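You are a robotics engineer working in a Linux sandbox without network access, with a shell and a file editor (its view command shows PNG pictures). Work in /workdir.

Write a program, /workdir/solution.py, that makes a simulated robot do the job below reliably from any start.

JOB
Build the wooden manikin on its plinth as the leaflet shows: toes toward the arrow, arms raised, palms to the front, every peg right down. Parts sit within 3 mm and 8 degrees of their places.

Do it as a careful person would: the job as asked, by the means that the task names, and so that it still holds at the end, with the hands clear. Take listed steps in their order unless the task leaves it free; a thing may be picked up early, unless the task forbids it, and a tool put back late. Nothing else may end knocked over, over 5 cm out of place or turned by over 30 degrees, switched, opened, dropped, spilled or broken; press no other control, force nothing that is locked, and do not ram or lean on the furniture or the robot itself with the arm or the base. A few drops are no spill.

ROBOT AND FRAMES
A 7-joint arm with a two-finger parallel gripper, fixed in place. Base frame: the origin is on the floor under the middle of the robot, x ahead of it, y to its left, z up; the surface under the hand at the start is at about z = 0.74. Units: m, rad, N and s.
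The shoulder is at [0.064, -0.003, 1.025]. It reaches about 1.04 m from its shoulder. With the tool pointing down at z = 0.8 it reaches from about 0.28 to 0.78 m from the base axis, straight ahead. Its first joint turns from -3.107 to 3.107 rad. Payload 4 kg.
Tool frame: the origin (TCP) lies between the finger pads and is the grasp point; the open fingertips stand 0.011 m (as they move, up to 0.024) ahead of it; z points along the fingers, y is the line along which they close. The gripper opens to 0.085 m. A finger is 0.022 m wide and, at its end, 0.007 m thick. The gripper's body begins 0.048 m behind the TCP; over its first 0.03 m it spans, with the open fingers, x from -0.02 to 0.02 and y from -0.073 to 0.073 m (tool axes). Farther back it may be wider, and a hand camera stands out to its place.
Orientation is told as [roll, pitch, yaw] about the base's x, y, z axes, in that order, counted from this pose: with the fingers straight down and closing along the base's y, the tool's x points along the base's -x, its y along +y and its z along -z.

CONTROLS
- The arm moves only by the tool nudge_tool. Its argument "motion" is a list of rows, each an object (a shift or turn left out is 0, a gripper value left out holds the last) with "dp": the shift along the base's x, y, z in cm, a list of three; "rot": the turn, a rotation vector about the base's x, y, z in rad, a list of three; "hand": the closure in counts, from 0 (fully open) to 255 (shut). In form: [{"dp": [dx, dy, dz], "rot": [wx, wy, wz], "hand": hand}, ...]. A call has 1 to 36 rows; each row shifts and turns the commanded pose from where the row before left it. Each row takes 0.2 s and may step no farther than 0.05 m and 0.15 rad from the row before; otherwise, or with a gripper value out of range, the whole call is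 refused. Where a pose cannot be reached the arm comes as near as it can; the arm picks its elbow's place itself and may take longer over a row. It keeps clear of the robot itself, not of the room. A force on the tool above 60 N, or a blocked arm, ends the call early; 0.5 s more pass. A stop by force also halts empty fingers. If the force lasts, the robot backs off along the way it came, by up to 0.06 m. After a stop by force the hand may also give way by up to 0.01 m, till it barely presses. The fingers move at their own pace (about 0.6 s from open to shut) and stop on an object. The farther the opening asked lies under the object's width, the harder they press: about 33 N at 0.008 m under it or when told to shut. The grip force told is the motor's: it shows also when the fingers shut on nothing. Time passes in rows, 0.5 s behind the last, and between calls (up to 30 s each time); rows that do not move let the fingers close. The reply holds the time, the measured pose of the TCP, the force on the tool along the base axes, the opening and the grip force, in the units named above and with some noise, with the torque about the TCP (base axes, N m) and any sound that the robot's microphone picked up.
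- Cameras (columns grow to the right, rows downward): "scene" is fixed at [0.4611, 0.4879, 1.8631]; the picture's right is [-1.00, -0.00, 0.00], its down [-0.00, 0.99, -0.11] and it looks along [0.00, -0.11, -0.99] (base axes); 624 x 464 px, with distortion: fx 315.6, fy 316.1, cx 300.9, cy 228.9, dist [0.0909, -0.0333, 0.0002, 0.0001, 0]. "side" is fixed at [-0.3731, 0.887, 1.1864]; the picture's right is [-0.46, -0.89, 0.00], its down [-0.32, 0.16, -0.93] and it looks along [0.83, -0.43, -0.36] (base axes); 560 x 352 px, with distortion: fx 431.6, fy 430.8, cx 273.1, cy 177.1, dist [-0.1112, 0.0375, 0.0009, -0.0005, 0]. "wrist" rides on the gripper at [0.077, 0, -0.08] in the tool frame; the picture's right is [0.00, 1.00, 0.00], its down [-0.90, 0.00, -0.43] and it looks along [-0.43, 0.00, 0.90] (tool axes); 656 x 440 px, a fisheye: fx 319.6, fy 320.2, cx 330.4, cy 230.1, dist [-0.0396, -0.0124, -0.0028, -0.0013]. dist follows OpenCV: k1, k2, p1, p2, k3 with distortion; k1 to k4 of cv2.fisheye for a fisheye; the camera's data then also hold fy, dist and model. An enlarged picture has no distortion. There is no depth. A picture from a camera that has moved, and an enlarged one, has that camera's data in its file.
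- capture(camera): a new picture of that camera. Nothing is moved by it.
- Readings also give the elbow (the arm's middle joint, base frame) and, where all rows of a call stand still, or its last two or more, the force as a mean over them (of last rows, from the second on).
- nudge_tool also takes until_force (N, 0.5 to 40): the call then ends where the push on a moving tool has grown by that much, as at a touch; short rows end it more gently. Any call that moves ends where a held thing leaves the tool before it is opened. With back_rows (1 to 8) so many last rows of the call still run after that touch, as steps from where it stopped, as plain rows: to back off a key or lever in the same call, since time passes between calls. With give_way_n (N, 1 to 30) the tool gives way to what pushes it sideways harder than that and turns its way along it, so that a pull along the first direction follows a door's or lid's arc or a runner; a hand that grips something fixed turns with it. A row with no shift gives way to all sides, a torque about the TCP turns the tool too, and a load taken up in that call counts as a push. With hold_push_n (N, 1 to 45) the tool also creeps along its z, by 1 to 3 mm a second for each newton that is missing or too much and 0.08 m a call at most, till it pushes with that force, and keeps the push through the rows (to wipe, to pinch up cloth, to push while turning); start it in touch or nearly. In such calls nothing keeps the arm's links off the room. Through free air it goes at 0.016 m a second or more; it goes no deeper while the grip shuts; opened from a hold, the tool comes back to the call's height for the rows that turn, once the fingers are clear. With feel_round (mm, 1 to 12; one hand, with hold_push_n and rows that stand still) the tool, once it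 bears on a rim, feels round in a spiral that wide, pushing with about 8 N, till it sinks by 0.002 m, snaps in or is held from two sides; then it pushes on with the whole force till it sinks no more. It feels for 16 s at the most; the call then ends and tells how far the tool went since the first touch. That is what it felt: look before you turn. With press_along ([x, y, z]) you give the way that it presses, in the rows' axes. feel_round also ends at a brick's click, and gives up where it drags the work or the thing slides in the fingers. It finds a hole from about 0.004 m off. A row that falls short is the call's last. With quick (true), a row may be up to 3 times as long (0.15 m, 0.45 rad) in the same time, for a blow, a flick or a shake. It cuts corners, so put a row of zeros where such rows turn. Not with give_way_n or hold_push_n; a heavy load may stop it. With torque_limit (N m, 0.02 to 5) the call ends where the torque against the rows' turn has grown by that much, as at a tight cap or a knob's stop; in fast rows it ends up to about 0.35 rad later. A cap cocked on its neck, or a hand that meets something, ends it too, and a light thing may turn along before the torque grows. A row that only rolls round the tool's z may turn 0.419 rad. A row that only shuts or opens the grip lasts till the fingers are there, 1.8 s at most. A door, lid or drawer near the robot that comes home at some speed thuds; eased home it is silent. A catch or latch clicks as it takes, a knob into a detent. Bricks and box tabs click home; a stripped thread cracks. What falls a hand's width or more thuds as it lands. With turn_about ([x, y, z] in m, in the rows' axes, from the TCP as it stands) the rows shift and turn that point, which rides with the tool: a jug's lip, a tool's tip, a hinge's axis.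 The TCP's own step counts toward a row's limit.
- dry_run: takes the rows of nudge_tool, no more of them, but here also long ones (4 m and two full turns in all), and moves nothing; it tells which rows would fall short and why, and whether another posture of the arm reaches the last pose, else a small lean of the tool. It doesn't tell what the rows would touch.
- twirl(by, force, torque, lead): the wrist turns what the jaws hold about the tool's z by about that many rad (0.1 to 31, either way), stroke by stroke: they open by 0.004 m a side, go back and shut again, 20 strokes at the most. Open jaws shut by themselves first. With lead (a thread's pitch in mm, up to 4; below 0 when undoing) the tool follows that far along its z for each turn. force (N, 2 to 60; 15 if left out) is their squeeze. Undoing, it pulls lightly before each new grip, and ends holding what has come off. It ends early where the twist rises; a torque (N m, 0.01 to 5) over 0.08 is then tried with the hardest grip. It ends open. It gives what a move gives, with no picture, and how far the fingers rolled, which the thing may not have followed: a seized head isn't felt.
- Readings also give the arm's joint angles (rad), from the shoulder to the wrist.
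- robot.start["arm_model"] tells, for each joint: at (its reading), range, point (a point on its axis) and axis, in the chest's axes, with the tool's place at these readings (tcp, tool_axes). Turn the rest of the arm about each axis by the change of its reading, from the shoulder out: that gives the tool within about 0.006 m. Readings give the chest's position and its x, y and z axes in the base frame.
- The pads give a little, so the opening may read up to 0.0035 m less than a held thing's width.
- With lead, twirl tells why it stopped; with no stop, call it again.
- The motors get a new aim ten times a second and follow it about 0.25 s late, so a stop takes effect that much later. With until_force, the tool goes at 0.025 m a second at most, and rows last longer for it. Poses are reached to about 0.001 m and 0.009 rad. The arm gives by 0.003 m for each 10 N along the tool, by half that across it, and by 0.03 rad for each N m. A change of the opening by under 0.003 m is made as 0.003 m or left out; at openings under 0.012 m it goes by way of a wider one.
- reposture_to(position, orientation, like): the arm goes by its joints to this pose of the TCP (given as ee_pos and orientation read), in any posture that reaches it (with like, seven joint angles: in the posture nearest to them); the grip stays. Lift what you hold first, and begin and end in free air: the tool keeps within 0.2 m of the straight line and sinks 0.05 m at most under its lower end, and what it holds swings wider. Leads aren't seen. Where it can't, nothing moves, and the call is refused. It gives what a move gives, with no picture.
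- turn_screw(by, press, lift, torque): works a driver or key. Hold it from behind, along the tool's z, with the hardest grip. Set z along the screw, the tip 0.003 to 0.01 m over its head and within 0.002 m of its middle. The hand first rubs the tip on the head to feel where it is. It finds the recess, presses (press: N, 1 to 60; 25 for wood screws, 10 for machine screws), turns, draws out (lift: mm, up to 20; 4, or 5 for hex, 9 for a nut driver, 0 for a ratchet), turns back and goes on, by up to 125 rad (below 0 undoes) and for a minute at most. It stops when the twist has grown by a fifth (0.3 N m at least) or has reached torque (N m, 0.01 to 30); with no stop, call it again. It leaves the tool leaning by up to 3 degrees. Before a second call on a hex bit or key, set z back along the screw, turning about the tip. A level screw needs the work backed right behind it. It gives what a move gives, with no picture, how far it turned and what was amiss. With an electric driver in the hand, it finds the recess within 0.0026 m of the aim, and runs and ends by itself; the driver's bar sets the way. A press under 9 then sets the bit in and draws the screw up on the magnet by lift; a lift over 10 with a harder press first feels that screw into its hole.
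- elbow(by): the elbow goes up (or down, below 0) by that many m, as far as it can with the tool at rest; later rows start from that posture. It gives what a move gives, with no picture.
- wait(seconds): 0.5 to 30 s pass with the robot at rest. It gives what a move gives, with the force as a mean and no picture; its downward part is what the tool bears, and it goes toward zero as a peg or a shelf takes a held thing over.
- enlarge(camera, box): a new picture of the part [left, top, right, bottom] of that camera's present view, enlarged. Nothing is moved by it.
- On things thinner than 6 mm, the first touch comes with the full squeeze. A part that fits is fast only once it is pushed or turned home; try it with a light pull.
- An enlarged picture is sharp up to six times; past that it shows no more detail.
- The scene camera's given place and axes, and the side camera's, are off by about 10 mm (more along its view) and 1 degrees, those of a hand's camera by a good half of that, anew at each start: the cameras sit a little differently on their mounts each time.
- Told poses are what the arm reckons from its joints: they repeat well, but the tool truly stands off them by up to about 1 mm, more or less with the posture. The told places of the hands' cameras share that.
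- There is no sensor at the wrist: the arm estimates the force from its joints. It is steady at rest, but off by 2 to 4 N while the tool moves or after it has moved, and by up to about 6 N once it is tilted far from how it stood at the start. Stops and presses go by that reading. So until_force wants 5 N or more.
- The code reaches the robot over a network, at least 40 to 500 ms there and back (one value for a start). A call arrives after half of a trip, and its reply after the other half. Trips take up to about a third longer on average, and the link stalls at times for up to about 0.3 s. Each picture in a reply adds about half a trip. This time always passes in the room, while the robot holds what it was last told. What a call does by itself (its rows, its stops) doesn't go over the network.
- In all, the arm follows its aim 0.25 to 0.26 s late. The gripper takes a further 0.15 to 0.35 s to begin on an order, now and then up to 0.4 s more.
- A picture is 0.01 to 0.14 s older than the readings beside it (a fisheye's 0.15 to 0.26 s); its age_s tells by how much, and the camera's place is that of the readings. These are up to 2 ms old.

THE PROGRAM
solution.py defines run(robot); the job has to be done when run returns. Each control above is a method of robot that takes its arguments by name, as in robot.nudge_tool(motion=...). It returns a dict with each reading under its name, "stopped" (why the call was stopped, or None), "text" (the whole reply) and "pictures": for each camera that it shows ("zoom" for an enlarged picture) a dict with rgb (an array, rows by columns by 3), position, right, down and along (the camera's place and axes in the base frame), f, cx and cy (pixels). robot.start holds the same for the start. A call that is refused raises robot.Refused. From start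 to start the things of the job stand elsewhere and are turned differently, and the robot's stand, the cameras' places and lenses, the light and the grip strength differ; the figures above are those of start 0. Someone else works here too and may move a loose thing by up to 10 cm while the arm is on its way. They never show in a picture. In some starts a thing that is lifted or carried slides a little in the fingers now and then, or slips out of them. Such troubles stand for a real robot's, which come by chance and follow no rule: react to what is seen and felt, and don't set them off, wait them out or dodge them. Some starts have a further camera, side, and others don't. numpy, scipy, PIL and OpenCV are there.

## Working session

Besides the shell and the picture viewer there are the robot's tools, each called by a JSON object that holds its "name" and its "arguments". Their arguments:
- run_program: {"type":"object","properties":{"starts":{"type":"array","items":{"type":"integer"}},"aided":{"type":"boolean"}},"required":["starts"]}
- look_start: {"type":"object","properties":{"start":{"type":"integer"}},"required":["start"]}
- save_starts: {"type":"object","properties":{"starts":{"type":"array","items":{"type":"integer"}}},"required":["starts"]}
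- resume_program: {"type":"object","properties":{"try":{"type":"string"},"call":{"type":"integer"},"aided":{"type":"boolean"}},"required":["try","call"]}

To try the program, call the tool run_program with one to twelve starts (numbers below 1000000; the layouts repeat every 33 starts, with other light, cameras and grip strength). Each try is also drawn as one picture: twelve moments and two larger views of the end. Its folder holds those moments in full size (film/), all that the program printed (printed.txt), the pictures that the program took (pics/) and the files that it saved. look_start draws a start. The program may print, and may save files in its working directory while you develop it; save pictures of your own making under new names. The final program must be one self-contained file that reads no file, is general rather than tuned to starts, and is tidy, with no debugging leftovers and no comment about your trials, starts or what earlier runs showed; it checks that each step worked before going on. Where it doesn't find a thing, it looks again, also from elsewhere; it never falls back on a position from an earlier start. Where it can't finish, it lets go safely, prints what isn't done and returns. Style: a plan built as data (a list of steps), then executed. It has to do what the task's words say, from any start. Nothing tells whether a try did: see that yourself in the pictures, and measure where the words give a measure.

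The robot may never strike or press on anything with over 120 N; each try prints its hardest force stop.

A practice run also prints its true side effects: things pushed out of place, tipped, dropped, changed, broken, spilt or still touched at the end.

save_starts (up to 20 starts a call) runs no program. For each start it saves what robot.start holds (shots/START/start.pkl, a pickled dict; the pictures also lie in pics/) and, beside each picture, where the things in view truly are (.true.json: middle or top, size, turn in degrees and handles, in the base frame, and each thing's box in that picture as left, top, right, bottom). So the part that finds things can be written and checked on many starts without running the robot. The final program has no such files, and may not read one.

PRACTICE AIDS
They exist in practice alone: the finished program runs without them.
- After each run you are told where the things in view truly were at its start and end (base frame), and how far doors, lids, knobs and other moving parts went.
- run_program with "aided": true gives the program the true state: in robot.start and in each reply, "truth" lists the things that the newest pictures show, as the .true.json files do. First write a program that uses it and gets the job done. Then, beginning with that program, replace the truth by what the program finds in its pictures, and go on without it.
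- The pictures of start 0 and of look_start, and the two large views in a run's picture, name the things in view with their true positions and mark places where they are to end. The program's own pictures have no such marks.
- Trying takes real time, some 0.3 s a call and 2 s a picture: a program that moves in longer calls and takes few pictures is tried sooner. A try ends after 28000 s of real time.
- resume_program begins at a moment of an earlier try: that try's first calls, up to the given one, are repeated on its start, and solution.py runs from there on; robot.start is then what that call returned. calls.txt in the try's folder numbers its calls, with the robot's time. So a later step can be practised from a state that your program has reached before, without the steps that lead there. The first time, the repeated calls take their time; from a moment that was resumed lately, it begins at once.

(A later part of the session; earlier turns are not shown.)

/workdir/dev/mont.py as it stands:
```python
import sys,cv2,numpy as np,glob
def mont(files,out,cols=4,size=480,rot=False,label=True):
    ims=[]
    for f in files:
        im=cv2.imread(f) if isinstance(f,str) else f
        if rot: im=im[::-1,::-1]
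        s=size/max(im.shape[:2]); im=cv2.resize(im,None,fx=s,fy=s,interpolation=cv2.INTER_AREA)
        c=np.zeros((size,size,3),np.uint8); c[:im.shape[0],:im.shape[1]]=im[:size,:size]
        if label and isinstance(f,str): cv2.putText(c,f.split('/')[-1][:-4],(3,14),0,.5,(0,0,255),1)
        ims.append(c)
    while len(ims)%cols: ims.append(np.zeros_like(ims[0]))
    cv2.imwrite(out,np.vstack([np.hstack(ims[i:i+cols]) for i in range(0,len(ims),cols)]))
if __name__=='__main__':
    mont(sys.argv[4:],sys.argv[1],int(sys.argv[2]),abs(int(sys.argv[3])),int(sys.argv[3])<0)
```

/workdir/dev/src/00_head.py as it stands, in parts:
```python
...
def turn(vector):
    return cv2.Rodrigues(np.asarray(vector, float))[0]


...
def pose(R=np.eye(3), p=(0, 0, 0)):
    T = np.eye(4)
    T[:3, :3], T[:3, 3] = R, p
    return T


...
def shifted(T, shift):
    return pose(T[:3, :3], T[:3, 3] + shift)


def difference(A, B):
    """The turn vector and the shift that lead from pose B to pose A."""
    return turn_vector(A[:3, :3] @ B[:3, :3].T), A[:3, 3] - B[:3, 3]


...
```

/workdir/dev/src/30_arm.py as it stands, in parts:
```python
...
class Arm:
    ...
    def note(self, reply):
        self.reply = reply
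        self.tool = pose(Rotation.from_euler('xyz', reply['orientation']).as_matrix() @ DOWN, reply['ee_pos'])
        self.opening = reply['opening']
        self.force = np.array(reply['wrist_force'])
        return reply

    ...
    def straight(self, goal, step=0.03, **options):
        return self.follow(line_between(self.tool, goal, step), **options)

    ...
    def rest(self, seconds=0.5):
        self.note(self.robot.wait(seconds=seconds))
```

```bash
cd /workdir/runs/010_start0; cat log.txt | cut -c1-200; ls pics | head -50; cd /workdir/dev; python mont.py /workdir/tmp/a.png 7 280 $(ls ../runs/010_start0/pics/*zoom.png)
```

```text
== foot 0.15892356628813475
  settle t14.3 err [7.03 1.78 6.86] [0.12 0.04 0.5 ] F [-0.4 -0.4  0.4] Tq [0.11, -0.27, 0.05] open 0.0346 0.1 None | 
  settle t15.3 err [-2.16  1.44 -1.7 ] [ 0.02  0.34 -0.5 ] F [-0.5  0.   0.3] Tq [0.04, -0.27, 0.18] open 0.0346 0.1 None | 
  settle t16.2 err [-2.16  1.44 -1.7 ] [-0.18  0.24  0.7 ] F [-0.1  0.1  0.1] Tq [0.0, -0.17, 0.04] open 0.0346 0.1 None | 
  settle t17.1 err [-2.02 -7.43 -1.2 ] [-0.28 -0.66 -0.3 ] F [ 0.6 -0.3  0.1] Tq [0.11, -0.14, 0.04] open 0.0346 0.1 None | 
   truth manikin foot [0.228, 0.432, 0.754] -166.0 16
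  settle t19.8 err [5.09 1.29 6.86] [-0.38 -0.16  0.2 ] F [0.4 0.6 1.5] Tq [0.01, -0.01, 0.01] open 0.0346 0.2 None | 
  settle t20.7 err [-4.33  1.89 -0.97] [0.52 0.64 0.5 ] F [0.2 0.5 1.9] Tq [0.12, -0.18, -0.06] open 0.0346 0.0 None | 
  settle t21.6 err [ 3.34 -4.13 -1.77] [-0.58  0.44 -0.3 ] F [0.9 0.2 1. ] Tq [0.24, -0.09, -0.04] open 0.0346 0.0 None | 
  settle t22.6 err [ 1.4  -4.6  -1.76] [ 0.62 -0.76  0.5 ] F [1.2 0.3 0.6] Tq [0.11, 0.03, -0.05] open 0.0346 0.2 None | 
closed t24.0 err [ 3.2   4.76 -3.24] [ 0.12 -0.36  0.  ] F [ 0.6 -0.6  0.6] Tq [0.19, 0.01, -0.02] open 0.0176 32.8 None | 
   truth manikin foot [0.228, 0.432, 0.755] -166.0 16
lift t26.1 err [0. 0. 0.] [0. 0. 0.] F [-0.6 -0.5 -0.7] Tq [0.11, -0.22, -0.1] open 0.0176 32.8 None | 
   truth manikin foot [0.228, 0.432, 0.956] -166.0 16
  settle t35.6 err [0.39 3.58 3.93] [-0.6   0.13 -0.6 ] F [ 1.3  0.3 -0.7] Tq [-0.08, 0.06, -0.07] open 0.0176 32.8 None | 
  settle t36.6 err [ 0.41  3.58 -5.07] [ 0.3  -1.07  0.4 ] F [ 0.4  1.1 -0.5] Tq [-0.27, 0.01, 0.02] open 0.0176 33.2 None | 
  settle t37.5 err [-10.12  -5.88   4.95] [ 0.    0.63 -0.5 ] F [ 0.5  0.2 -0.1] Tq [-0.05, -0.09, -0.05] open 0.0176 32.5 None | 
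  settle t38.4 err [ 9.62  3.66 -5.05] [-0.4  -0.57  0.4 ] F [ 0.5  0.5 -0.5] Tq [0.09, 0.0, 0.01] open 0.0176 32.9 None | 
hover t39.6 err [ 9.62  3.66 -5.05] [-0.2  -0.57 16.5 ] F [ 0.4  0.6 -0.6] Tq [0.08, -0.03, 0.0] open 0.0176 32.8 None | 
   truth weighted plinth [0.457, 0.452, 0.75] -40.0 0
   truth manikin foot [0.439, 0.457, 0.785] -40.0 1
down 0 t42.4 err [-0.26 -4.99  4.92] [ 0.    0.53 11.9 ] F [ 0.6  0.6 -0.5] Tq [-0.05, 0.0, -0.04] open 0.0176 32.6 None | 
down 1 t44.4 err [ 0.4   3.58 -3.07] [ 0.3   0.23 10.1 ] F [ 0.2  1.1 -0.3] Tq [-0.2, 0.0, -0.01] open 0.0176 32.5 None | 
down 2 t46.7 err [ 0.4   3.58 -3.07] [-0.1   0.03  8.7 ] F [0.3 1.2 0.5] Tq [-0.11, -0.03, 0.05] open 0.0176 32.5 None | 
down 3 t49.0 err [-0.26 -4.99  4.92] [-0.4  -0.07  4.9 ] F [0.2 0.7 1.7] Tq [-0.01, 0.01, 0.08] open 0.0176 32.7 None | 
down 4 t51.1 err [ 0.4   3.58 -3.07] [-0.3  -0.37  4.3 ] F [0.7 0.9 2.2] Tq [-0.1, 0.05, 0.02] open 0.0176 31.9 None | 
down 5 t53.4 err [-1.93 -2.3   1.93] [-0.3  -0.17  4.2 ] F [ 0.  -0.8  5.3] Tq [0.07, 0.21, -0.08] open 0.0176 33.1 None | 
down 6 t55.9 err [-2.05 -0.89  1.93] [-0.3  -0.17  4.2 ] F [-3.2 -4.7 12.3] Tq [0.04, 0.26, -0.07] open 0.0176 32.8 None | 
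down 7 t58.6 err [-2.05 -0.89  1.93] [-0.3  -0.17  4.1 ] F [-5.9 -7.8 21.7] Tq [-0.03, 0.3, -0.1] open 0.0176 32.8 None | 
down 8 t61.5 err [-1.53  1.29 -0.07] [-0.2  -0.17  4.1 ] F [-10.4 -12.2  34.6] Tq [-0.19, 0.33, 0.04] open 0.0176 32.9 None | 
   truth weighted plinth [0.457, 0.452, 0.75] -40.0 0
   truth manikin foot [0.439, 0.458, 0.773] -40.0 1
back t62.7 err [-1.53  1.29 -0.07] [-0.2  -0.17  4.1 ] F [-12.3 -14.2  40.7] Tq [-0.25, 0.36, 0.05] open 0.0176 32.8 None | 
open t64.9 err [-1.53  1.29 -0.07] [-0.2  -0.17  4.1 ] F [0.4 0.6 1.7] Tq [-0.02, 0.04, -0.08] open 0.0282 0.0 None | 
   truth weighted plinth [0.457, 0.452, 0.75] -40.0 0
   truth manikin foot [0.439, 0.457, 0.769] -40.0 2
   truth weighted plinth [0.457, 0.452, 0.75] -40.0 0
   truth manikin foot [0.439, 0.457, 0.769] -40.0 2
== foot 0.5002913139282372
  settle t75.7 err [1.55 0.8  5.56] [-0.16 -0.1  -0.7 ] F [-0.2 -0.5  1.2] Tq [0.13, -0.08, -0.09] open 0.0339 0.1 None | 
  settle t76.6 err [ 1.56  0.79 -5.44] [-0.36  0.   -0.9 ] F [-0.8 -0.8  0.7] Tq [0.21, -0.22, -0.13] open 0.0339 0.0 None | 
  settle t77.5 err [ 1.56  0.79 -3.44] [ 1.04 -0.1   0.4 ] F [-0.2 -0.7  0.6] Tq [0.17, -0.08, -0.15] open 0.0339 0.1 None | 
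  settle t78.4 err [-7.77 -0.73  4.37] [-0.16  0.    0.5 ] F [ 1.4 -0.7  0.8] Tq [0.1, 0.03, -0.14] open 0.0339 0.1 None | 
   truth manikin foot [0.386, 0.534, 0.754] 27.0 16
  settle t81.1 err [-1.1   1.6  -2.89] [-0.06 -0.3  -0.8 ] F [ 0.  -1.1 -0.7] Tq [0.24, -0.04, 0.01] open 0.0339 0.1 None | 
  settle t82.1 err [-1.1   1.6  -2.89] [-0.26 -0.1   0.2 ] F [ 0.3 -1.1 -0.8] Tq [0.15, -0.03, -0.04] open 0.0339 0.0 None | 
  settle t83.0 err [-1.09  1.6  -4.89] [-0.46  0.   -0.7 ] F [ 0.5 -1.7  0.2] Tq [0.24, -0.05, -0.13] open 0.0339 0.1 None | 
  settle t83.9 err [ 8.17 -7.68  4.51] [ 0.74 -0.2   0.5 ] F [-0.3 -0.5 -0.3] Tq [0.15, -0.14, -0.17] open 0.0339 0.0 None | 
closed t85.2 err [ 8.17 -7.68  4.51] [ 0.74 -0.2   0.2 ] F [-0.3 -0.6 -0.1] Tq [0.16, -0.13, -0.19] open 0.0179 33.0 None | 
   truth manikin foot [0.387, 0.534, 0.755] 27.0 16
lift t87.2 err [0. 0. 0.] [0. 0. 0.] F [ 1.7 -1.   0.1] Tq [0.18, 0.17, -0.15] open 0.0179 32.9 None | 
   truth manikin foot [0.387, 0.534, 0.956] 27.0 16
  settle t94.9 err [-3.84  3.21  3.93] [0.56 0.18 0.4 ] F [-0.4 -0.6  0.5] Tq [0.02, -0.26, 0.0] open 0.0179 32.5 None | 
  settle t95.8 err [-4.49 -5.37  2.93] [-0.84 -1.02  0.4 ] F [ 0.9  0.2 -0.2] Tq [0.0, -0.03, 0.04] open 0.0179 32.7 None | 
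  settle t96.7 err [ 5.35 -4.51 -5.07] [ 0.16 -0.02 -1.  ] F [-0.1 -0.7  0.5] Tq [0.14, -0.08, -0.05] open 0.0179 32.8 None | 
  settle t97.6 err [-3.07  2.57  2.93] [-0.44  0.18  1.2 ] F [-0.5  0.1  0.3] Tq [0.06, -0.14, -0.02] open 0.0179 32.6 None | 
hover t98.8 err [-3.07  2.57  2.93] [-0.44 -0.02 16.9 ] F [-0.4  0.1  0.4] Tq [0.06, -0.13, -0.03] open 0.0179 32.6 None | 
   truth weighted plinth [0.457, 0.452, 0.75] -40.0 0
   truth manikin foot [0.439, 0.457, 0.769] -40.0 2
   truth manikin foot [0.465, 0.436, 0.785] -40.0 2
down 0 t101.6 err [ 5.52  1.89 -5.06] [-0.14  0.58 12.1 ] F [-0.3  0.   0.4] Tq [-0.01, -0.08, 0.06] open 0.0179 32.9 None | 
down 1 t104.0 err [-2.3   1.92  2.93] [ 0.26 -0.12  9.9 ] F [ 0.4 -1.7  1.1] Tq [0.21, -0.02, 0.03] open 0.0179 32.6 None | 
down 2 t106.1 err [-2.3   1.92  2.93] [-0.04 -0.02  8.  ] F [-0.1 -1.5  1.9] Tq [0.32, -0.06, -0.02] open 0.0179 33.2 None | 
down 3 t108.4 err [ 2.82  0.24 -2.07] [-0.14 -0.12  6.  ] F [-3.  -1.   1.1] Tq [0.1, -0.03, 0.03] open 0.0179 32.8 None | 
down 4 t110.7 err [ 2.82  0.24 -2.07] [-0.14 -0.32  5.  ] F [-3.7 -1.7  3.4] Tq [0.14, 0.05, 0.15] open 0.0179 32.4 None | 
down 5 t113.0 err [-4.75 -2.54 -2.07] [-0.14 -0.12  4.  ] F [-5.  -3.7  7.9] Tq [0.31, -0.04, 0.03] open 0.0179 33.1 None | 
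down 6 t115.5 err [1.28 1.54 5.93] [ 0.06 -0.32  3.9 ] F [-7.4 -5.5 13.1] Tq [-0.01, -0.15, 0.05] open 0.0179 33.3 None | 
down 7 t118.0 err [ 0.25 -2.82  1.93] [-0.04 -0.22  3.9 ] F [-9.5 -8.5 22.2] Tq [-0.1, 0.02, 0.19] open 0.0179 33.5 None | 
down 8 t120.7 err [ 0.    0.   -1.07] [ 0.06 -0.22  3.9 ] F [-13.2 -12.2  34.6] Tq [-0.21, 0.01, 0.26] open 0.0179 32.9 None | 
   truth weighted plinth [0.457, 0.452, 0.75] -40.0 0
   truth manikin foot [0.439, 0.457, 0.769] -40.0 1
   truth manikin foot [0.466, 0.436, 0.772] -40.0 1
back t121.9 err [ 0.    0.   -1.07] [ 0.06 -0.22  3.9 ] F [-15.2 -14.2  40.8] Tq [-0.25, 0.02, 0.03] open 0.0179 32.8 None | 
open t124.2 err [ 0.    0.   -1.07] [ 0.86 -0.62  4.2 ] F [-0.3 -2.1  1.8] Tq [0.12, -0.32, -0.06] open 0.0275 0.0 None | 
   truth weighted plinth [0.457, 0.452, 0.75] -40.0 0
   truth manikin foot [0.439, 0.458, 0.769] -40.0 2
   truth manikin foot [0.466, 0.436, 0.767] -39.0 0
   truth weighted plinth [0.457, 0.452, 0.75] -40.0 0
   truth manikin foot [0.439, 0.457, 0.767] -40.0 0
   truth manikin foot [0.466, 0.436, 0.767] -39.0 0
== shin 0.22645172084028037
noik [[ 1.32  1.18  0.   -0.    1.96 -2.18]]
  settle t134.7 err [-0.27  6.4   3.63] [ 0.    0.5  -0.35] F [ 0.9 -1.1  1.1] Tq [0.19, 0.02, -0.05] open 0.0339 0.0 None | 
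  settle t135.6 err [-1.71 -4.13 -3.38] [-0.5   0.2  -0.05] F [ 0.3 -1.6  1.1] Tq [0.23, -0.13, -0.07] open 0.0339 0.0 None | 
  settle t136.5 err [-1.51 -1.31 -3.38] [-0.3   0.1  -0.05] F [-0.1 -1.6  0.8] Tq [0.28, -0.15, 0.01] open 0.0339 0.0 None | 
  settle t137.4 err [-0.84  8.56  5.64] [ 0.5  -0.2  -0.25] F [-0.8 -1.   0. ] Tq [0.07, -0.15, -0.04] open 0.0339 0.1 None | 
   truth manikin shin [0.235, 0.683, 0.784] -49.0 0
  settle t140.1 err [ 1.31 -1.51 -3.38] [ 0.2  -0.2  -0.35] F [ 0.1 -0.9 -0.1] Tq [0.25, -0.02, -0.06] open 0.0339 0.0 None | 
  settle t141.0 err [ 1.32 -1.51  5.62] [ 0.   -0.3   0.55] F [-0.5 -0.2 -0.2] Tq [0.15, -0.18, -0.15] open 0.0339 0.0 None | 
  settle t141.9 err [ 1.32 -1.51  5.62] [ 0.3  -0.2  -0.25] F [-0.9 -0.3  1. ] Tq [0.07, -0.28, -0.23] open 0.0339 0.1 None | 
  settle t142.8 err [ 1.31 -1.51 -3.38] [ 0.3  -0.2  -0.35] F [-0.6 -0.2  1.1] Tq [-0.05, -0.13, -0.08] open 0.0339 0.0 None | 
closed t144.1 err [ 1.31 -1.51 -3.38] [ 0.2  -0.3  -0.25] F [-1.1 -0.5  1.2] Tq [-0.03, -0.16, -0.08] open 0.0176 32.4 None | 
   truth manikin shin [0.235, 0.683, 0.784] -49.0 0
lift t146.1 err [0. 0. 0.] [0. 0. 0.] F [ 0.8 -0.5 -0.4] Tq [0.09, -0.13, -0.1] open 0.0176 32.7 None | 
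   truth manikin shin [0.234, 0.682, 0.914] -49.0 0
  settle t153.7 err [-3.21 -3.83  1.54] [0.9  0.43 1.1 ] F [-0.3  1.4 -0.4] Tq [-0.27, -0.06, -0.03] open 0.0176 32.9 None | 
  settle t154.6 err [5.78 6.9  1.54] [-0.1  -0.77 -0.9 ] F [-0.6  1.7  0.1] Tq [-0.24, -0.16, 0.02] open 0.0176 32.8 None | 
  settle t155.5 err [-3.21 -3.83  1.54] [-0.1   0.53  0.7 ] F [-0.3  0.4  0.2] Tq [-0.07, -0.13, -0.02] open 0.0176 32.9 None | 
  settle t156.5 err [-3.46 -1.01 -0.46] [-0.4  -0.47 -0.6 ] F [ 0.5  0.6 -0.3] Tq [-0.11, -0.07, -0.03] open 0.0176 33.3 None | 
hover t157.7 err [-1.93 -2.3   1.54] [-0.5  -0.17 15.8 ] F [ 0.5  0.5 -0.6] Tq [-0.09, -0.09, -0.1] open 0.0176 33.3 None | 
   truth weighted plinth [0.457, 0.452, 0.75] -40.0 0
   truth manikin foot [0.439, 0.457, 0.767] -40.0 0
   truth manikin shin [0.448, 0.469, 0.829] -40.0 0
   truth manikin foot [0.466, 0.436, 0.767] -39.0 0
down 0 t160.3 err [5.78 6.9  1.54] [ 0.2   0.23 11.9 ] F [0.4 0.2 1.1] Tq [-0.03, -0.04, 0.0] open 0.0176 33.0 None | 
down 1 t162.4 err [-1.93 -2.3   0.54] [-0.1   0.13  9.9 ] F [0.9 0.  1.2] Tq [0.02, 0.04, 0.02] open 0.0176 33.0 None | 
down 2 t164.5 err [-2.69 -1.66  1.54] [-0.2   0.13  7.7 ] F [0.4 0.  1.2] Tq [0.03, -0.01, 0.03] open 0.0176 32.4 None | 
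down 3 t166.6 err [ 5.11 -1.7  -8.47] [-0.1  -0.27  6.7 ] F [ 0.4 -0.3  0.4] Tq [0.16, 0.01, 0.1] open 0.0176 32.7 None | 
down 4 t168.9 err [-4.08  6.03  0.55] [0.2  0.13 4.3 ] F [ 0.2 -0.4  0.8] Tq [0.25, 0.0, -0.01] open 0.0176 32.9 None | 
down 5 t171.2 err [-3.21 -3.83 -0.46] [0.1  0.13 2.2 ] F [ 0.4 -0.5  1.1] Tq [0.15, 0.05, -0.09] open 0.0176 32.8 None | 
down 6 t173.5 err [ 6.65 -2.96  1.53] [-0.2  -0.27 -0.2 ] F [ 0.7 -0.1  0.5] Tq [0.03, 0.02, -0.06] open 0.0176 32.7 None | 
down 7 t175.6 err [-2.54  4.75 -0.46] [ 0.1  -0.17 -1.2 ] F [1.  0.  3.5] Tq [-0.11, 0.1, -0.08] open 0.0176 32.6 None | 
down 8 t177.9 err [-1.02  3.46  1.54] [ 0.3   0.03 -1.2 ] F [ 0.1 -0.7  8.3] Tq [-0.18, 0.13, -0.08] open 0.0176 32.5 None | 
   truth weighted plinth [0.457, 0.452, 0.75] -40.0 0
   truth manikin foot [0.439, 0.457, 0.767] -40.0 0
   truth manikin shin [0.449, 0.469, 0.812] -40.0 0
   truth manikin foot [0.466, 0.436, 0.767] -39.0 0
back t179.1 err [-2.32 -5.88  1.55] [-0.2   0.13 -1.2 ] F [ 0.9 -1.   5.8] Tq [0.04, 0.21, -0.1] open 0.0176 32.8 None | 
open t180.8 err [-3.85 -4.6   1.54] [-0.3   0.03 -1.3 ] F [1.3 0.3 0.5] Tq [0.08, 0.18, -0.09] open 0.0282 0.0 None | 
   truth weighted plinth [0.457, 0.452, 0.75] -40.0 0
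   truth manikin foot [0.439, 0.457, 0.767] -40.0 0
   truth manikin shin [0.449, 0.469, 0.812] -40.0 0
   truth manikin foot [0.466, 0.436, 0.767] -39.0 0
   truth weighted plinth [0.457, 0.452, 0.75] -40.0 0
   truth manikin foot [0.439, 0.457, 0.767] -40.0 0
   truth manikin shin [0.449, 0.469, 0.812] -40.0 0
   truth manikin foot [0.466, 0.436, 0.767] -39.0 0
== shin 0.49918265158905206
noik [[ 1.25  1.07  0.22 -0.    1.85 -2.1 ]]
  settle t189.5 err [ 4.89 -1.04  3.61] [ 0.3  -0.5   0.75] F [-0.1 -0.7  1.2] Tq [0.07, -0.12, -0.1] open 0.0339 0.1 None | 
  settle t190.6 err [-4.4   8.1   1.63] [-0.9   0.7   0.15] F [ 0.6 -0.5  1.4] Tq [0.06, -0.05, -0.02] open 0.0339 0.1 None | 
  settle t191.5 err [-4.34 -1.1  -7.39] [ 0.2  -0.4  -0.05] F [ 0.8 -0.1  0. ] Tq [0.05, 0.01, 0.02] open 0.0339 0.1 None | 
  settle t192.4 err [ 4.23 -0.29  3.61] [-0.1  -0.6  -0.25] F [ 0.1 -0.1  0.1] Tq [0.1, -0.06, 0.11] open 0.0339 0.2 None | 
   truth manikin shin [0.274, 0.638, 0.784] -49.0 0
  settle t195.0 err [-4.33 -1.12  1.61] [ 0.2  -0.1   0.15] F [-0.2 -1.1  1.2] Tq [0.16, -0.08, -0.05] open 0.0339 0.0 None | 
  settle t196.0 err [ 4.89 -1.06 -5.39] [ 0.3   0.8  -0.45] F [ 0.3 -0.8  0.4] Tq [0.0, 0.07, -0.04] open 0.0339 0.0 None | 
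  settle t196.9 err [-3.58 -0.47  3.62] [ 0.1  -0.2   0.45] F [ 0.3 -0.5  0.7] Tq [0.26, -0.05, -0.03] open 0.0339 0.0 None | 
  settle t197.8 err [-3.58 -0.47  3.62] [ 0.   -0.1   0.55] F [ 0.3 -0.9  0.4] Tq [0.32, -0.05, -0.03] open 0.0339 0.2 None | 
closed t199.1 err [-3.03 -2.62 -5.38] [0.3  0.1  0.65] F [ 0.6 -0.2  0.6] Tq [0.14, -0.26, -0.04] open 0.0176 32.3 None | 
   truth manikin shin [0.274, 0.638, 0.784] -49.0 0
lift t201.1 err [0. 0. 0.] [0. 0. 0.] F [ 1.1 -0.2 -1.8] Tq [0.03, -0.05, -0.12] open 0.0176 32.8 None | 
   truth manikin shin [0.274, 0.638, 0.984] -49.0 0
  settle t208.4 err [0.   0.   1.54] [ 0.26 -0.02 -0.  ] F [0.  0.3 0.2] Tq [0.07, -0.1, -0.01] open 0.0176 32.8 None | 
  settle t209.3 err [0.   0.   1.54] [-0.94  0.18 -0.1 ] F [ 0.1 -0.2  0.7] Tq [0.15, -0.1, 0.0] open 0.0176 33.0 None | 
  settle t210.2 err [0.   0.   1.54] [ 0.26  0.08 -0.2 ] F [0.2 0.3 1. ] Tq [-0.05, -0.06, -0.04] open 0.0176 32.7 None | 
  settle t211.1 err [0.   0.   1.54] [ 0.06  0.08 -0.2 ] F [0.  0.3 1.1] Tq [-0.06, -0.08, -0.03] open 0.0176 33.2 None | 
hover t212.3 err [0.   0.   1.54] [ 0.06  0.08 15.8 ] F [0.2 0.3 0.6] Tq [-0.05, -0.06, -0.04] open 0.0176 33.2 None | 
   truth weighted plinth [0.457, 0.452, 0.75] -40.0 0
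   truth manikin foot [0.439, 0.457, 0.767] -40.0 0
   truth manikin shin [0.449, 0.469, 0.812] -40.0 0
   truth manikin foot [0.466, 0.436, 0.767] -39.0 0
   truth manikin shin [0.475, 0.447, 0.828] -40.0 0
down 0 t214.9 err [ 0.    0.   -6.46] [ 0.26 -0.72 12.8 ] F [-0.4 -0.1  1.5] Tq [-0.12, -0.07, -0.08] open 0.0176 32.9 None | 
down 1 t217.1 err [0.   0.   1.54] [-0.34  0.28  9.6 ] F [ 0.2 -0.6  2.3] Tq [0.17, -0.06, -0.01] open 0.0176 32.5 None | 
down 2 t219.2 err [ 0.25 -2.82  1.54] [0.16 0.18 9.3 ] F [ 0.2 -0.9  5.2] Tq [0.11, -0.07, -0.01] open 0.0176 32.9 None | 
down 3 t221.5 err [0.   0.   1.54] [-0.24 -0.12  4.7 ] F [ 0.  -0.7  1.6] Tq [-0.06, -0.07, 0.01] open 0.0176 33.5 None | 
down 4 t223.6 err [0.   0.   1.54] [-0.04  0.08  3.9 ] F [ 0.5 -0.9  1.6] Tq [0.05, -0.02, 0.11] open 0.0176 32.6 None | 
down 5 t225.7 err [0.   0.   1.54] [-0.04 -0.02  2.  ] F [ 0.5 -1.2  1.7] Tq [0.05, -0.12, 0.07] open 0.0176 33.1 None | 
down 6 t228.0 err [-1.29 -1.53 -6.46] [0.16 0.08 0.1 ] F [ 0.  -1.3  2.1] Tq [0.13, -0.14, 0.1] open 0.0176 32.7 None | 
down 7 t230.6 err [1.29 1.53 0.54] [ 0.46 -0.12 -0.1 ] F [-0.7 -1.2  4.4] Tq [0.15, -0.35, 0.18] open 0.0176 33.1 None | 
down 8 t232.8 err [1.29 1.53 0.54] [ 0.56 -0.02 -0.2 ] F [-1.8 -2.3 10.2] Tq [0.05, -0.29, 0.18] open 0.0176 33.1 None | 
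   truth weighted plinth [0.457, 0.452, 0.75] -40.0 0
   truth manikin foot [0.439, 0.457, 0.767] -40.0 0
   truth manikin shin [0.449, 0.469, 0.812] -40.0 0
   truth manikin foot [0.466, 0.436, 0.767] -40.0 0
   truth manikin shin [0.475, 0.447, 0.812] -40.0 0
back t234.1 err [ 1.53 -1.29 -0.46] [ 0.46  0.08 -0.2 ] F [-0.8 -2.2 10.2] Tq [0.04, -0.31, 0.18] open 0.0176 33.0 None | 
open t235.6 err [ 0.    0.   -0.46] [ 0.26 -0.12 -0.2 ] F [-1.  -0.8  1.7] Tq [0.23, -0.25, 0.17] open 0.0282 0.0 None | 
   truth weighted plinth [0.457, 0.452, 0.75] -40.0 0
   truth manikin foot [0.439, 0.458, 0.767] -40.0 0
   truth manikin shin [0.449, 0.469, 0.812] -40.0 0
   truth manikin foot [0.466, 0.436, 0.767] -40.0 0
   truth manikin shin [0.475, 0.447, 0.812] -40.0 0
   truth weighted plinth [0.457, 0.452, 0.75] -40.0 0
   truth manikin foot [0.439, 0.458, 0.767] -40.0 0
   truth manikin shin [0.449, 0.469, 0.812] -40.0 0
   truth manikin foot [0.466, 0.436, 0.767] -40.0 0
   truth manikin shin [0.475, 0.447, 0.812] -40.0 0
000_scene.json
000_scene.png
000_side.json
000_side.png
000_wrist.json
000_wrist.png
012_zoom.json
012_zoom.png
020_zoom.json
020_zoom.png
024_zoom.json
024_zoom.png
034_zoom.json
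034_zoom.png
057_zoom.json
057_zoom.png
060_zoom.json
060_zoom.png
064_zoom.json
064_zoom.png
074_zoom.json
074_zoom.png
082_zoom.json
082_zoom.png
086_zoom.json
086_zoom.png
095_zoom.json
095_zoom.png
118_zoom.json
118_zoom.png
121_zoom.json
121_zoom.png
125_zoom.json
125_zoom.png
133_zoom.json
133_zoom.png
141_zoom.json
141_zoom.png
145_zoom.json
145_zoom.png
154_zoom.json
154_zoom.png
175_zoom.json
175_zoom.png
178_zoom.json
178_zoom.png
182_zoom.json
182_zoom.png
189_zoom.json
189_zoom.png
```

View /workdir/tmp/a.png

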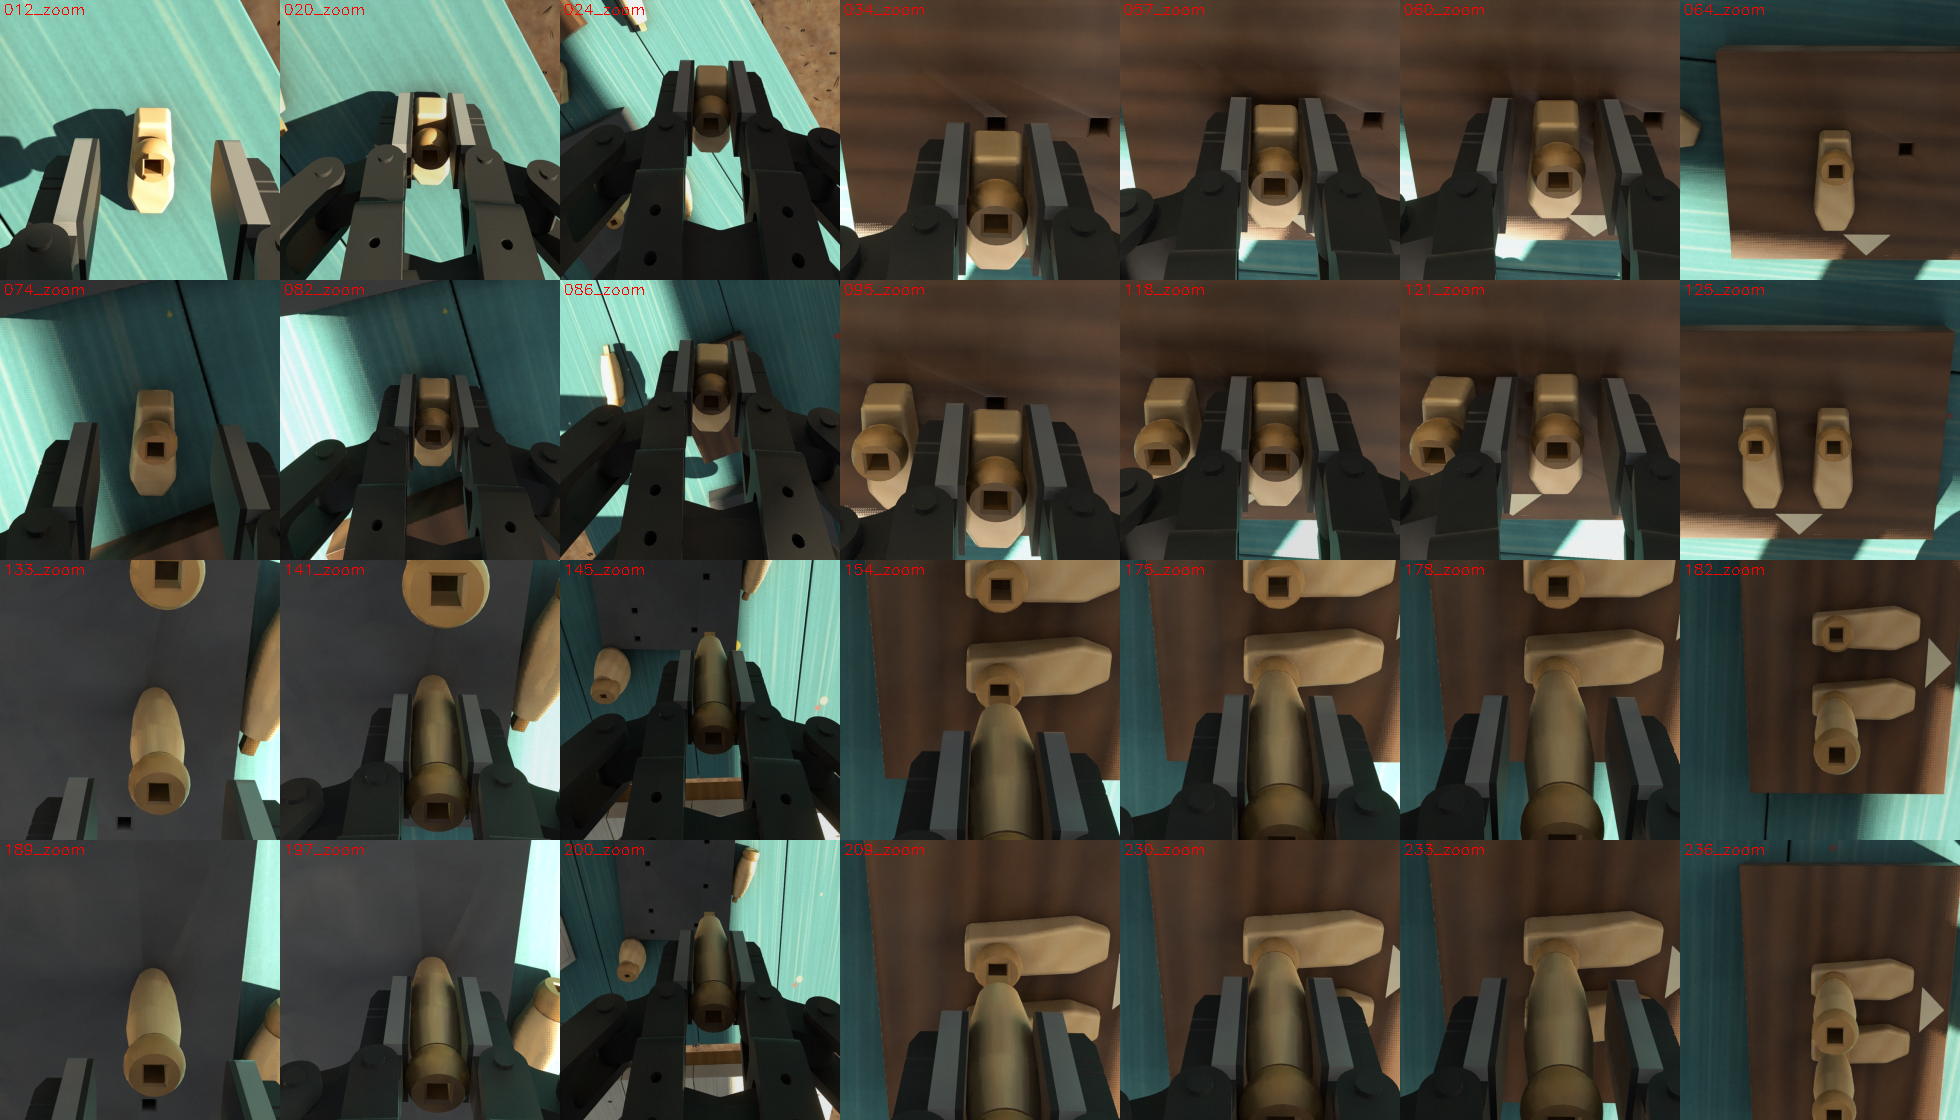

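```bash
cd /workdir/dev; cat > exp2.py <<'E'

def run(robot):
    np.set_printoptions(precision=2,suppress=True,linewidth=200)
    A=Arm(robot); K=A.linkage
    out=open('log.txt','w')
    def log(*a): print(*a,file=out,flush=True)
    A.straight(shifted(A.tool,Z*max(0,1.0-A.tool[2,3])))
    A.straight(pose(turn(Z*-.7)@turn(X*.3)@A.tool[:3,:3],A.tool[:3,3]+[.08,.03,0]))
    A.rest(1); G=A.tool.copy()
    def show(tag):
        s,d=difference(A.tool,G); log(tag,s*1e3,d*1e3,np.array(A.reply['joint angles'])*1000)
    for name,row,n in (('x',{'dp':[.02,0,0]},14),('-x',{'dp':[-.02,0,0]},10),('z',{'dp':[0,0,.02]},10),('rx',{'rot':[.002,0,0]},12),('-rx',{'rot':[-.002,0,0]},8),('rz',{'rot':[0,0,.002]},12)):
        for k in range(n):
            A.note(robot.nudge_tool(motion=[row])); show(name+str(k+1))
        A.rest(1); show('rest')
    log(A.reply['text'])
    for k in range(6):
        A.note(robot.nudge_tool(motion=[{'dp':[0,0,1]},{'dp':[0.013,0,-1]}])); show('updown')
    for k in range(4):
        A.note(robot.nudge_tool(motion=[{'dp':[0,0,1]}]*3)); A.note(robot.nudge_tool(motion=[{'dp':[0,0,-.2]}]*15,until_force=6)); show('uf')
E
cat src/00_head.py src/10_models.py src/30_arm.py exp2.py > ../solution.py
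```

```text
(no output)
```

{"name": "run_program", "arguments": {"starts": [0], "aided": true}}

```text
start 0: the program ran to its end; ended at 101 s after 89 calls; force stops 0; side effects: none; picture: runs/011_start0/film.png
truly, at the start (base frame, m): weighted plinth middle [0.457, 0.452, 0.75], turned -40.0 degrees; manikin hips middle [0.242, 0.835, 0.772], turned 136.0 degrees; manikin chest middle [0.619, 0.538, 0.775], turned 175.0 degrees; manikin head middle [0.419, 0.315, 0.771], turned -123.0 degrees; manikin foot middle [0.228, 0.432, 0.754], turned -166.0 degrees; manikin shin middle [0.235, 0.683, 0.784], turned -49.0 degrees; manikin thigh middle [0.204, 0.642, 0.752], turned 27.0 degrees; manikin upper arm middle [0.572, 0.305, 0.766], turned 135.0 degrees; manikin forearm middle [0.585, 0.429, 0.769], turned 122.0 degrees; manikin hand middle [0.556, 0.104, 0.764], turned -5.0 degrees; manikin foot middle [0.386, 0.534, 0.754], turned 27.0 degrees; manikin shin middle [0.274, 0.637, 0.784], turned -49.0 degrees; manikin thigh middle [0.322, 0.415, 0.752], turned 36.0 degrees; manikin upper arm middle [0.779, 0.181, 0.747], turned 103.0 degrees; manikin forearm middle [0.596, 0.208, 0.769], turned 89.0 degrees; manikin hand middle [0.368, 0.267, 0.764], turned 165.0 degrees
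truly, at the end (base frame, m): weighted plinth middle [0.457, 0.452, 0.75], turned -40.0 degrees; manikin hips middle [0.242, 0.835, 0.772], turned 136.0 degrees; manikin chest middle [0.619, 0.538, 0.775], turned 175.0 degrees; manikin head middle [0.419, 0.315, 0.771], turned -123.0 degrees; manikin foot middle [0.228, 0.432, 0.754], turned -166.0 degrees; manikin shin middle [0.235, 0.683, 0.784], turned -49.0 degrees; manikin thigh middle [0.204, 0.642, 0.752], turned 27.0 degrees; manikin upper arm middle [0.572, 0.305, 0.766], turned 135.0 degrees; manikin forearm middle [0.585, 0.429, 0.769], turned 122.0 degrees; manikin hand middle [0.556, 0.104, 0.764], turned -5.0 degrees; manikin foot middle [0.386, 0.534, 0.754], turned 27.0 degrees; manikin shin middle [0.274, 0.637, 0.784], turned -49.0 degrees; manikin thigh middle [0.322, 0.415, 0.752], turned 36.0 degrees; manikin upper arm middle [0.779, 0.181, 0.747], turned 103.0 degrees; manikin forearm middle [0.596, 0.208, 0.769], turned 89.0 degrees; manikin hand middle [0.368, 0.267, 0.764], turned 165.0 degrees
```

```bash
cd /workdir/runs/011_start0; cat log.txt | cut -c1-330 | sed 's/  */ /g'
```

```text
x1 [-0.77 0.64 0. ] [ 0. 0. -0.1] [ 864. 288. 93. 1719. -75. 841. 1707.]
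x2 [-0.77 0.64 0. ] [0. 0. 0.] [ 864. 288. 93. 1719. -75. 841. 1707.]
x3 [-0.77 0.64 0. ] [0. 0. 0.] [ 864. 288. 93. 1719. -75. 841. 1707.]
x4 [-0.77 0.64 0. ] [0. 0. 0.] [ 864. 288. 93. 1719. -75. 841. 1707.]
x5 [-0.77 0.64 0. ] [ 1.1 -0.1 -0.1] [ 862. 288. 93. 1717. -77. 841. 1709.]
x6 [-0.77 0.64 0. ] [ 1.1 -0.1 -0.2] [ 862. 288. 93. 1717. -77. 841. 1709.]
x7 [-0.77 0.64 0. ] [ 1.1 -0.1 -0.1] [ 862. 288. 93. 1717. -77. 841. 1709.]
x8 [-0.77 0.64 0. ] [ 1.1 -0.1 -0.1] [ 862. 288. 93. 1717. -77. 841. 1709.]
x9 [-0.77 0.64 0. ] [ 1.1 -0.1 -0.1] [ 862. 288. 93. 1717. -77. 841. 1709.]
x10 [-0.77 0.64 0. ] [ 2.1 -0.3 0. ] [ 860. 290. 93. 1716. -77. 843. 1710.]
x11 [-0.77 0.64 0. ] [ 2. -0.3 -0.1] [ 860. 290. 93. 1716. -77. 843. 1710.]
x12 [-0.77 0.64 0. ] [ 2. -0.3 0. ] [ 860. 290. 93. 1716. -77. 843. 1710.]
x13 [-0.77 0.64 0. ] [ 2. -0.3 0. ] [ 860. 290. 93. 1716. -77. 843. 1710.]
x14 [-0.77 0.64 0. ] [ 2. -0.3 -0.1] [ 860. 290. 93. 1716. -77. 843. 1710.]
rest [-0.77 0.64 0. ] [ 2. -0.3 -0.1] [ 860. 290. 93. 1716. -77. 843. 1710.]
-x1 [-0.77 0.64 0. ] [ 2. -0.3 0. ] [ 860. 290. 93. 1716. -77. 843. 1710.]
-x2 [-0.77 0.64 0. ] [ 2. -0.3 -0.1] [ 860. 290. 93. 1716. -77. 843. 1710.]
-x3 [-0.77 0.64 0. ] [ 2. -0.3 -0.1] [ 860. 290. 93. 1716. -77. 843. 1710.]
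-x4 [-0.77 0.64 0. ] [ 2. -0.3 0. ] [ 860. 290. 93. 1716. -77. 843. 1710.]
-x5 [-0.77 0.64 0. ] [ 2. -0.3 0. ] [ 860. 290. 93. 1716. -77. 843. 1710.]
-x6 [-0.77 0.64 0. ] [ 1. -0.1 -0.1] [ 862. 288. 93. 1717. -77. 841. 1709.]
-x7 [-0.77 0.64 0. ] [ 1.1 -0.1 0. ] [ 862. 288. 93. 1717. -77. 841. 1709.]
-x8 [-0.77 0.64 0. ] [ 1.1 -0.1 -0.1] [ 862. 288. 93. 1717. -77. 841. 1709.]
-x9 [-0.77 0.64 0. ] [ 1.1 -0.1 -0.1] [ 862. 288. 93. 1717. -77. 841. 1709.]
-x10 [-0.77 0.64 0. ] [ 1.1 -0.1 -0.1] [ 862. 288. 93. 1717. -77. 841. 1709.]
rest [-0.77 0.64 0. ] [ 1.1 -0.1 -0.1] [ 862. 288. 93. 1717. -77. 841. 1709.]
z1 [-0.77 0.64 0. ] [ 1.1 -0.1 0. ] [ 862. 288. 93. 1717. -77. 841. 1709.]
z2 [-0.77 0.64 0. ] [ 1.1 -0.1 0. ] [ 862. 288. 93. 1717. -77. 841. 1709.]
z3 [0. 0. 0.] [ 0. -0.4 1. ] [ 864. 286. 93. 1717. -75. 845. 1707.]
z4 [-0.77 0.64 0. ] [ 0.1 -0.4 0.9] [ 864. 286. 93. 1717. -75. 845. 1707.]
z5 [-0.77 0.64 0. ] [ 0.1 -0.4 0.9] [ 864. 286. 93. 1717. -75. 845. 1707.]
z6 [-0.77 0.64 0. ] [ 0.1 -0.4 0.9] [ 864. 286. 93. 1717. -75. 845. 1707.]
z7 [-0.77 0.64 0. ] [ 0.1 -0.4 0.9] [ 864. 286. 93. 1717. -75. 845. 1707.]
z8 [-0.77 0.64 0. ] [ 0.1 -0.4 1.9] [ 864. 284. 93. 1716. -75. 848. 1705.]
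z9 [-0.77 0.64 0. ] [ 0.1 -0.4 1.8] [ 864. 284. 93. 1716. -75. 846. 1705.]
z10 [-0.77 0.64 0. ] [ 0.1 -0.3 1.8] [ 864. 284. 93. 1716. -75. 846. 1705.]
rest [-0.77 0.64 0. ] [ 0.1 -0.4 1.8] [ 864. 284. 93. 1716. -75. 846. 1705.]
rx1 [-0.77 0.64 0. ] [ 0.1 -0.3 1.8] [ 864. 284. 93. 1716. -75. 846. 1705.]
rx2 [-0.77 0.64 0. ] [ 0.1 -0.3 1.8] [ 864. 284. 93. 1716. -75. 846. 1705.]
rx3 [ 9.1 1.51 -0.03] [ 0.1 -0.4 1.8] [ 857. 281. 89. 1723. -84. 838. 1714.]
rx4 [ 9.1 1.51 -0.03] [ 0.1 -0.5 1.9] [ 857. 281. 89. 1723. -84. 838. 1714.]
rx5 [ 9.1 1.51 -0.03] [ 0.1 -0.4 1.8] [ 857. 281. 89. 1723. -84. 838. 1714.]
rx6 [ 9.1 1.51 -0.03] [ 0.1 -0.4 1.8] [ 857. 281. 89. 1723. -84. 838. 1714.]
rx7 [ 9.1 1.51 -0.03] [ 0.1 -0.4 1.8] [ 857. 281. 89. 1723. -84. 838. 1714.]
rx8 [17.67 0.84 -0.1 ] [ 0.1 -0.5 1.9] [ 850. 278. 87. 1730. -93. 829. 1723.]
rx9 [17.67 0.84 -0.1 ] [ 0.2 -0.6 1.8] [ 850. 278. 87. 1730. -93. 829. 1723.]
rx10 [17.67 0.84 -0.1 ] [ 0.2 -0.6 1.8] [ 850. 278. 87. 1730. -93. 829. 1723.]
rx11 [17.67 0.84 -0.1 ] [ 0.2 -0.6 1.8] [ 850. 278. 87. 1730. -93. 829. 1723.]
rx12 [25.48 0.81 -0.2 ] [0.2 0.4 1.9] [ 845. 276. 84. 1735. -101. 820. 1730.]
rest [25.48 0.81 -0.2 ] [0.1 0.4 1.9] [ 845. 276. 84. 1735. -101. 820. 1730.]
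-rx1 [25.48 0.81 -0.2 ] [0.1 0.4 1.9] [ 845. 276. 84. 1735. -101. 820. 1730.]
-rx2 [17.67 0.84 -0.1 ] [0. 0.2 1.9] [ 852. 279. 87. 1728. -91. 829. 1721.]
-rx3 [17.67 0.84 -0.1 ] [0.1 0.1 2.3] [ 850. 279. 86. 1728. -91. 829. 1721.]
-rx4 [17.67 0.84 -0.1 ] [0.1 0.1 2.2] [ 850. 279. 86. 1728. -91. 829. 1721.]
-rx5 [17.67 0.84 -0.1 ] [0.1 0.1 2.2] [ 850. 279. 86. 1728. -91. 829. 1721.]
-rx6 [17.67 0.84 -0.1 ] [0.1 0.1 2.2] [ 850. 279. 86. 1728. -91. 829. 1721.]
-rx7 [ 7.81 -0.03 -0.03] [0.2 0.1 2.2] [ 857. 283. 89. 1721. -82. 840. 1712.]
-rx8 [ 7.81 -0.03 -0.03] [0.2 0.1 2.1] [ 857. 283. 89. 1721. -82. 840. 1712.]
rest [ 7.81 -0.03 -0.03] [0.2 0. 2.2] [ 857. 283. 89. 1721. -82. 840. 1712.]
rz1 [ 7.81 -0.03 -0.03] [0.2 0. 2.2] [ 857. 283. 89. 1721. -82. 840. 1712.]
rz2 [ 7.81 -0.03 -0.03] [0.2 0. 2.2] [ 857. 283. 89. 1721. -82. 840. 1712.]
rz3 [ 7.81 -0.03 -0.03] [0.2 0. 2.2] [ 857. 283. 89. 1721. -82. 840. 1712.]
rz4 [ 7.81 -0.03 -0.03] [0.2 0. 2.2] [ 857. 283. 89. 1721. -82. 840. 1712.]
rz5 [7.04 0.65 7.98] [0.2 0. 2.2] [ 852. 283. 86. 1721. -86. 840. 1724.]
rz6 [7.04 0.65 7.98] [0.2 0. 2.1] [ 852. 283. 86. 1721. -86. 840. 1724.]
rz7 [7.04 0.65 7.98] [0.2 0. 2.2] [ 852. 283. 86. 1721. -86. 840. 1724.]
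rz8 [7.04 0.65 7.98] [0.2 0. 2.1] [ 852. 283. 86. 1721. -86. 840. 1724.]
rz9 [ 7.81 0.04 16.97] [0.2 0. 2.2] [ 846. 283. 82. 1721. -89. 840. 1737.]
rz10 [ 7.81 0.04 16.97] [0.2 0. 2.1] [ 848. 283. 82. 1719. -89. 840. 1737.]
rz11 [ 7.81 0.04 16.97] [0.3 0. 2.2] [ 848. 283. 82. 1719. -87. 840. 1737.]
rz12 [ 7.81 0.04 16.97] [0.2 0. 2.1] [ 848. 283. 82. 1719. -89. 840. 1737.]
rest [ 7.81 0.04 16.97] [0.2 0. 2.1] [ 848. 283. 82. 1719. -87. 840. 1737.]
t: 74.5
ee_pos: [0.4014, 0.3594, 1.0019]
orientation: [0.304, 0.007, -0.681]
wrist_force: [0.6, -1.0, 0.5]
mean force: [0.39, -0.93, 0.53]
torque: [0.23, 0.1, 0.0]
opening: 0.0851
grasp_force: 0.1
joint angles: [0.848, 0.283, 0.082, 1.719, -0.087, 0.84, 1.737]
elbow: [0.1421, 0.0851, 1.429]
chest position: [0.0001, -0.0, 1.0249]
chest axes: [[1.0, 0.0, 0.0], [0.0, 1.0, 0.0], [0.0, 0.0, 1.0]]
updown [ 7.81 0.04 16.97] [0.3 0.1 2.3] [ 845. 283. 79. 1719. -87. 841. 1735.]
updown [ 7.81 0.04 16.97] [0.4 0.2 1.7] [ 841. 284. 75. 1719. -86. 840. 1733.]
updown [ 7.81 0.04 16.97] [0.4 0. 2.1] [ 840. 283. 72. 1719. -84. 840. 1733.]
updown [ 9.08 1.58 16.97] [0.7 0. 2.2] [ 866. 283. 108. 1719. -101. 841. 1749.]
updown [ 7.81 0.04 16.97] [0.7 0.1 2.2] [ 864. 283. 105. 1719. -98. 841. 1747.]
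updown [ 7.81 0.04 16.97] [0.8 0.2 1.7] [ 860. 284. 101. 1719. -98. 840. 1745.]
uf [ 9.08 1.58 16.97] [ 1.3 -0.1 1.8] [ 850. 284. 87. 1719. -91. 841. 1740.]
uf [ 9.08 1.58 16.97] [1.1 0.2 1.8] [ 840. 284. 75. 1717. -86. 840. 1735.]
uf [ 9.08 1.59 17.97] [1.3 0.2 2.1] [ 867. 284. 110. 1719. -101. 841. 1751.]
uf [ 8.31 2.22 16.97] [1.1 0.1 1.8] [ 857. 284. 98. 1719. -96. 840. 1745.]
```

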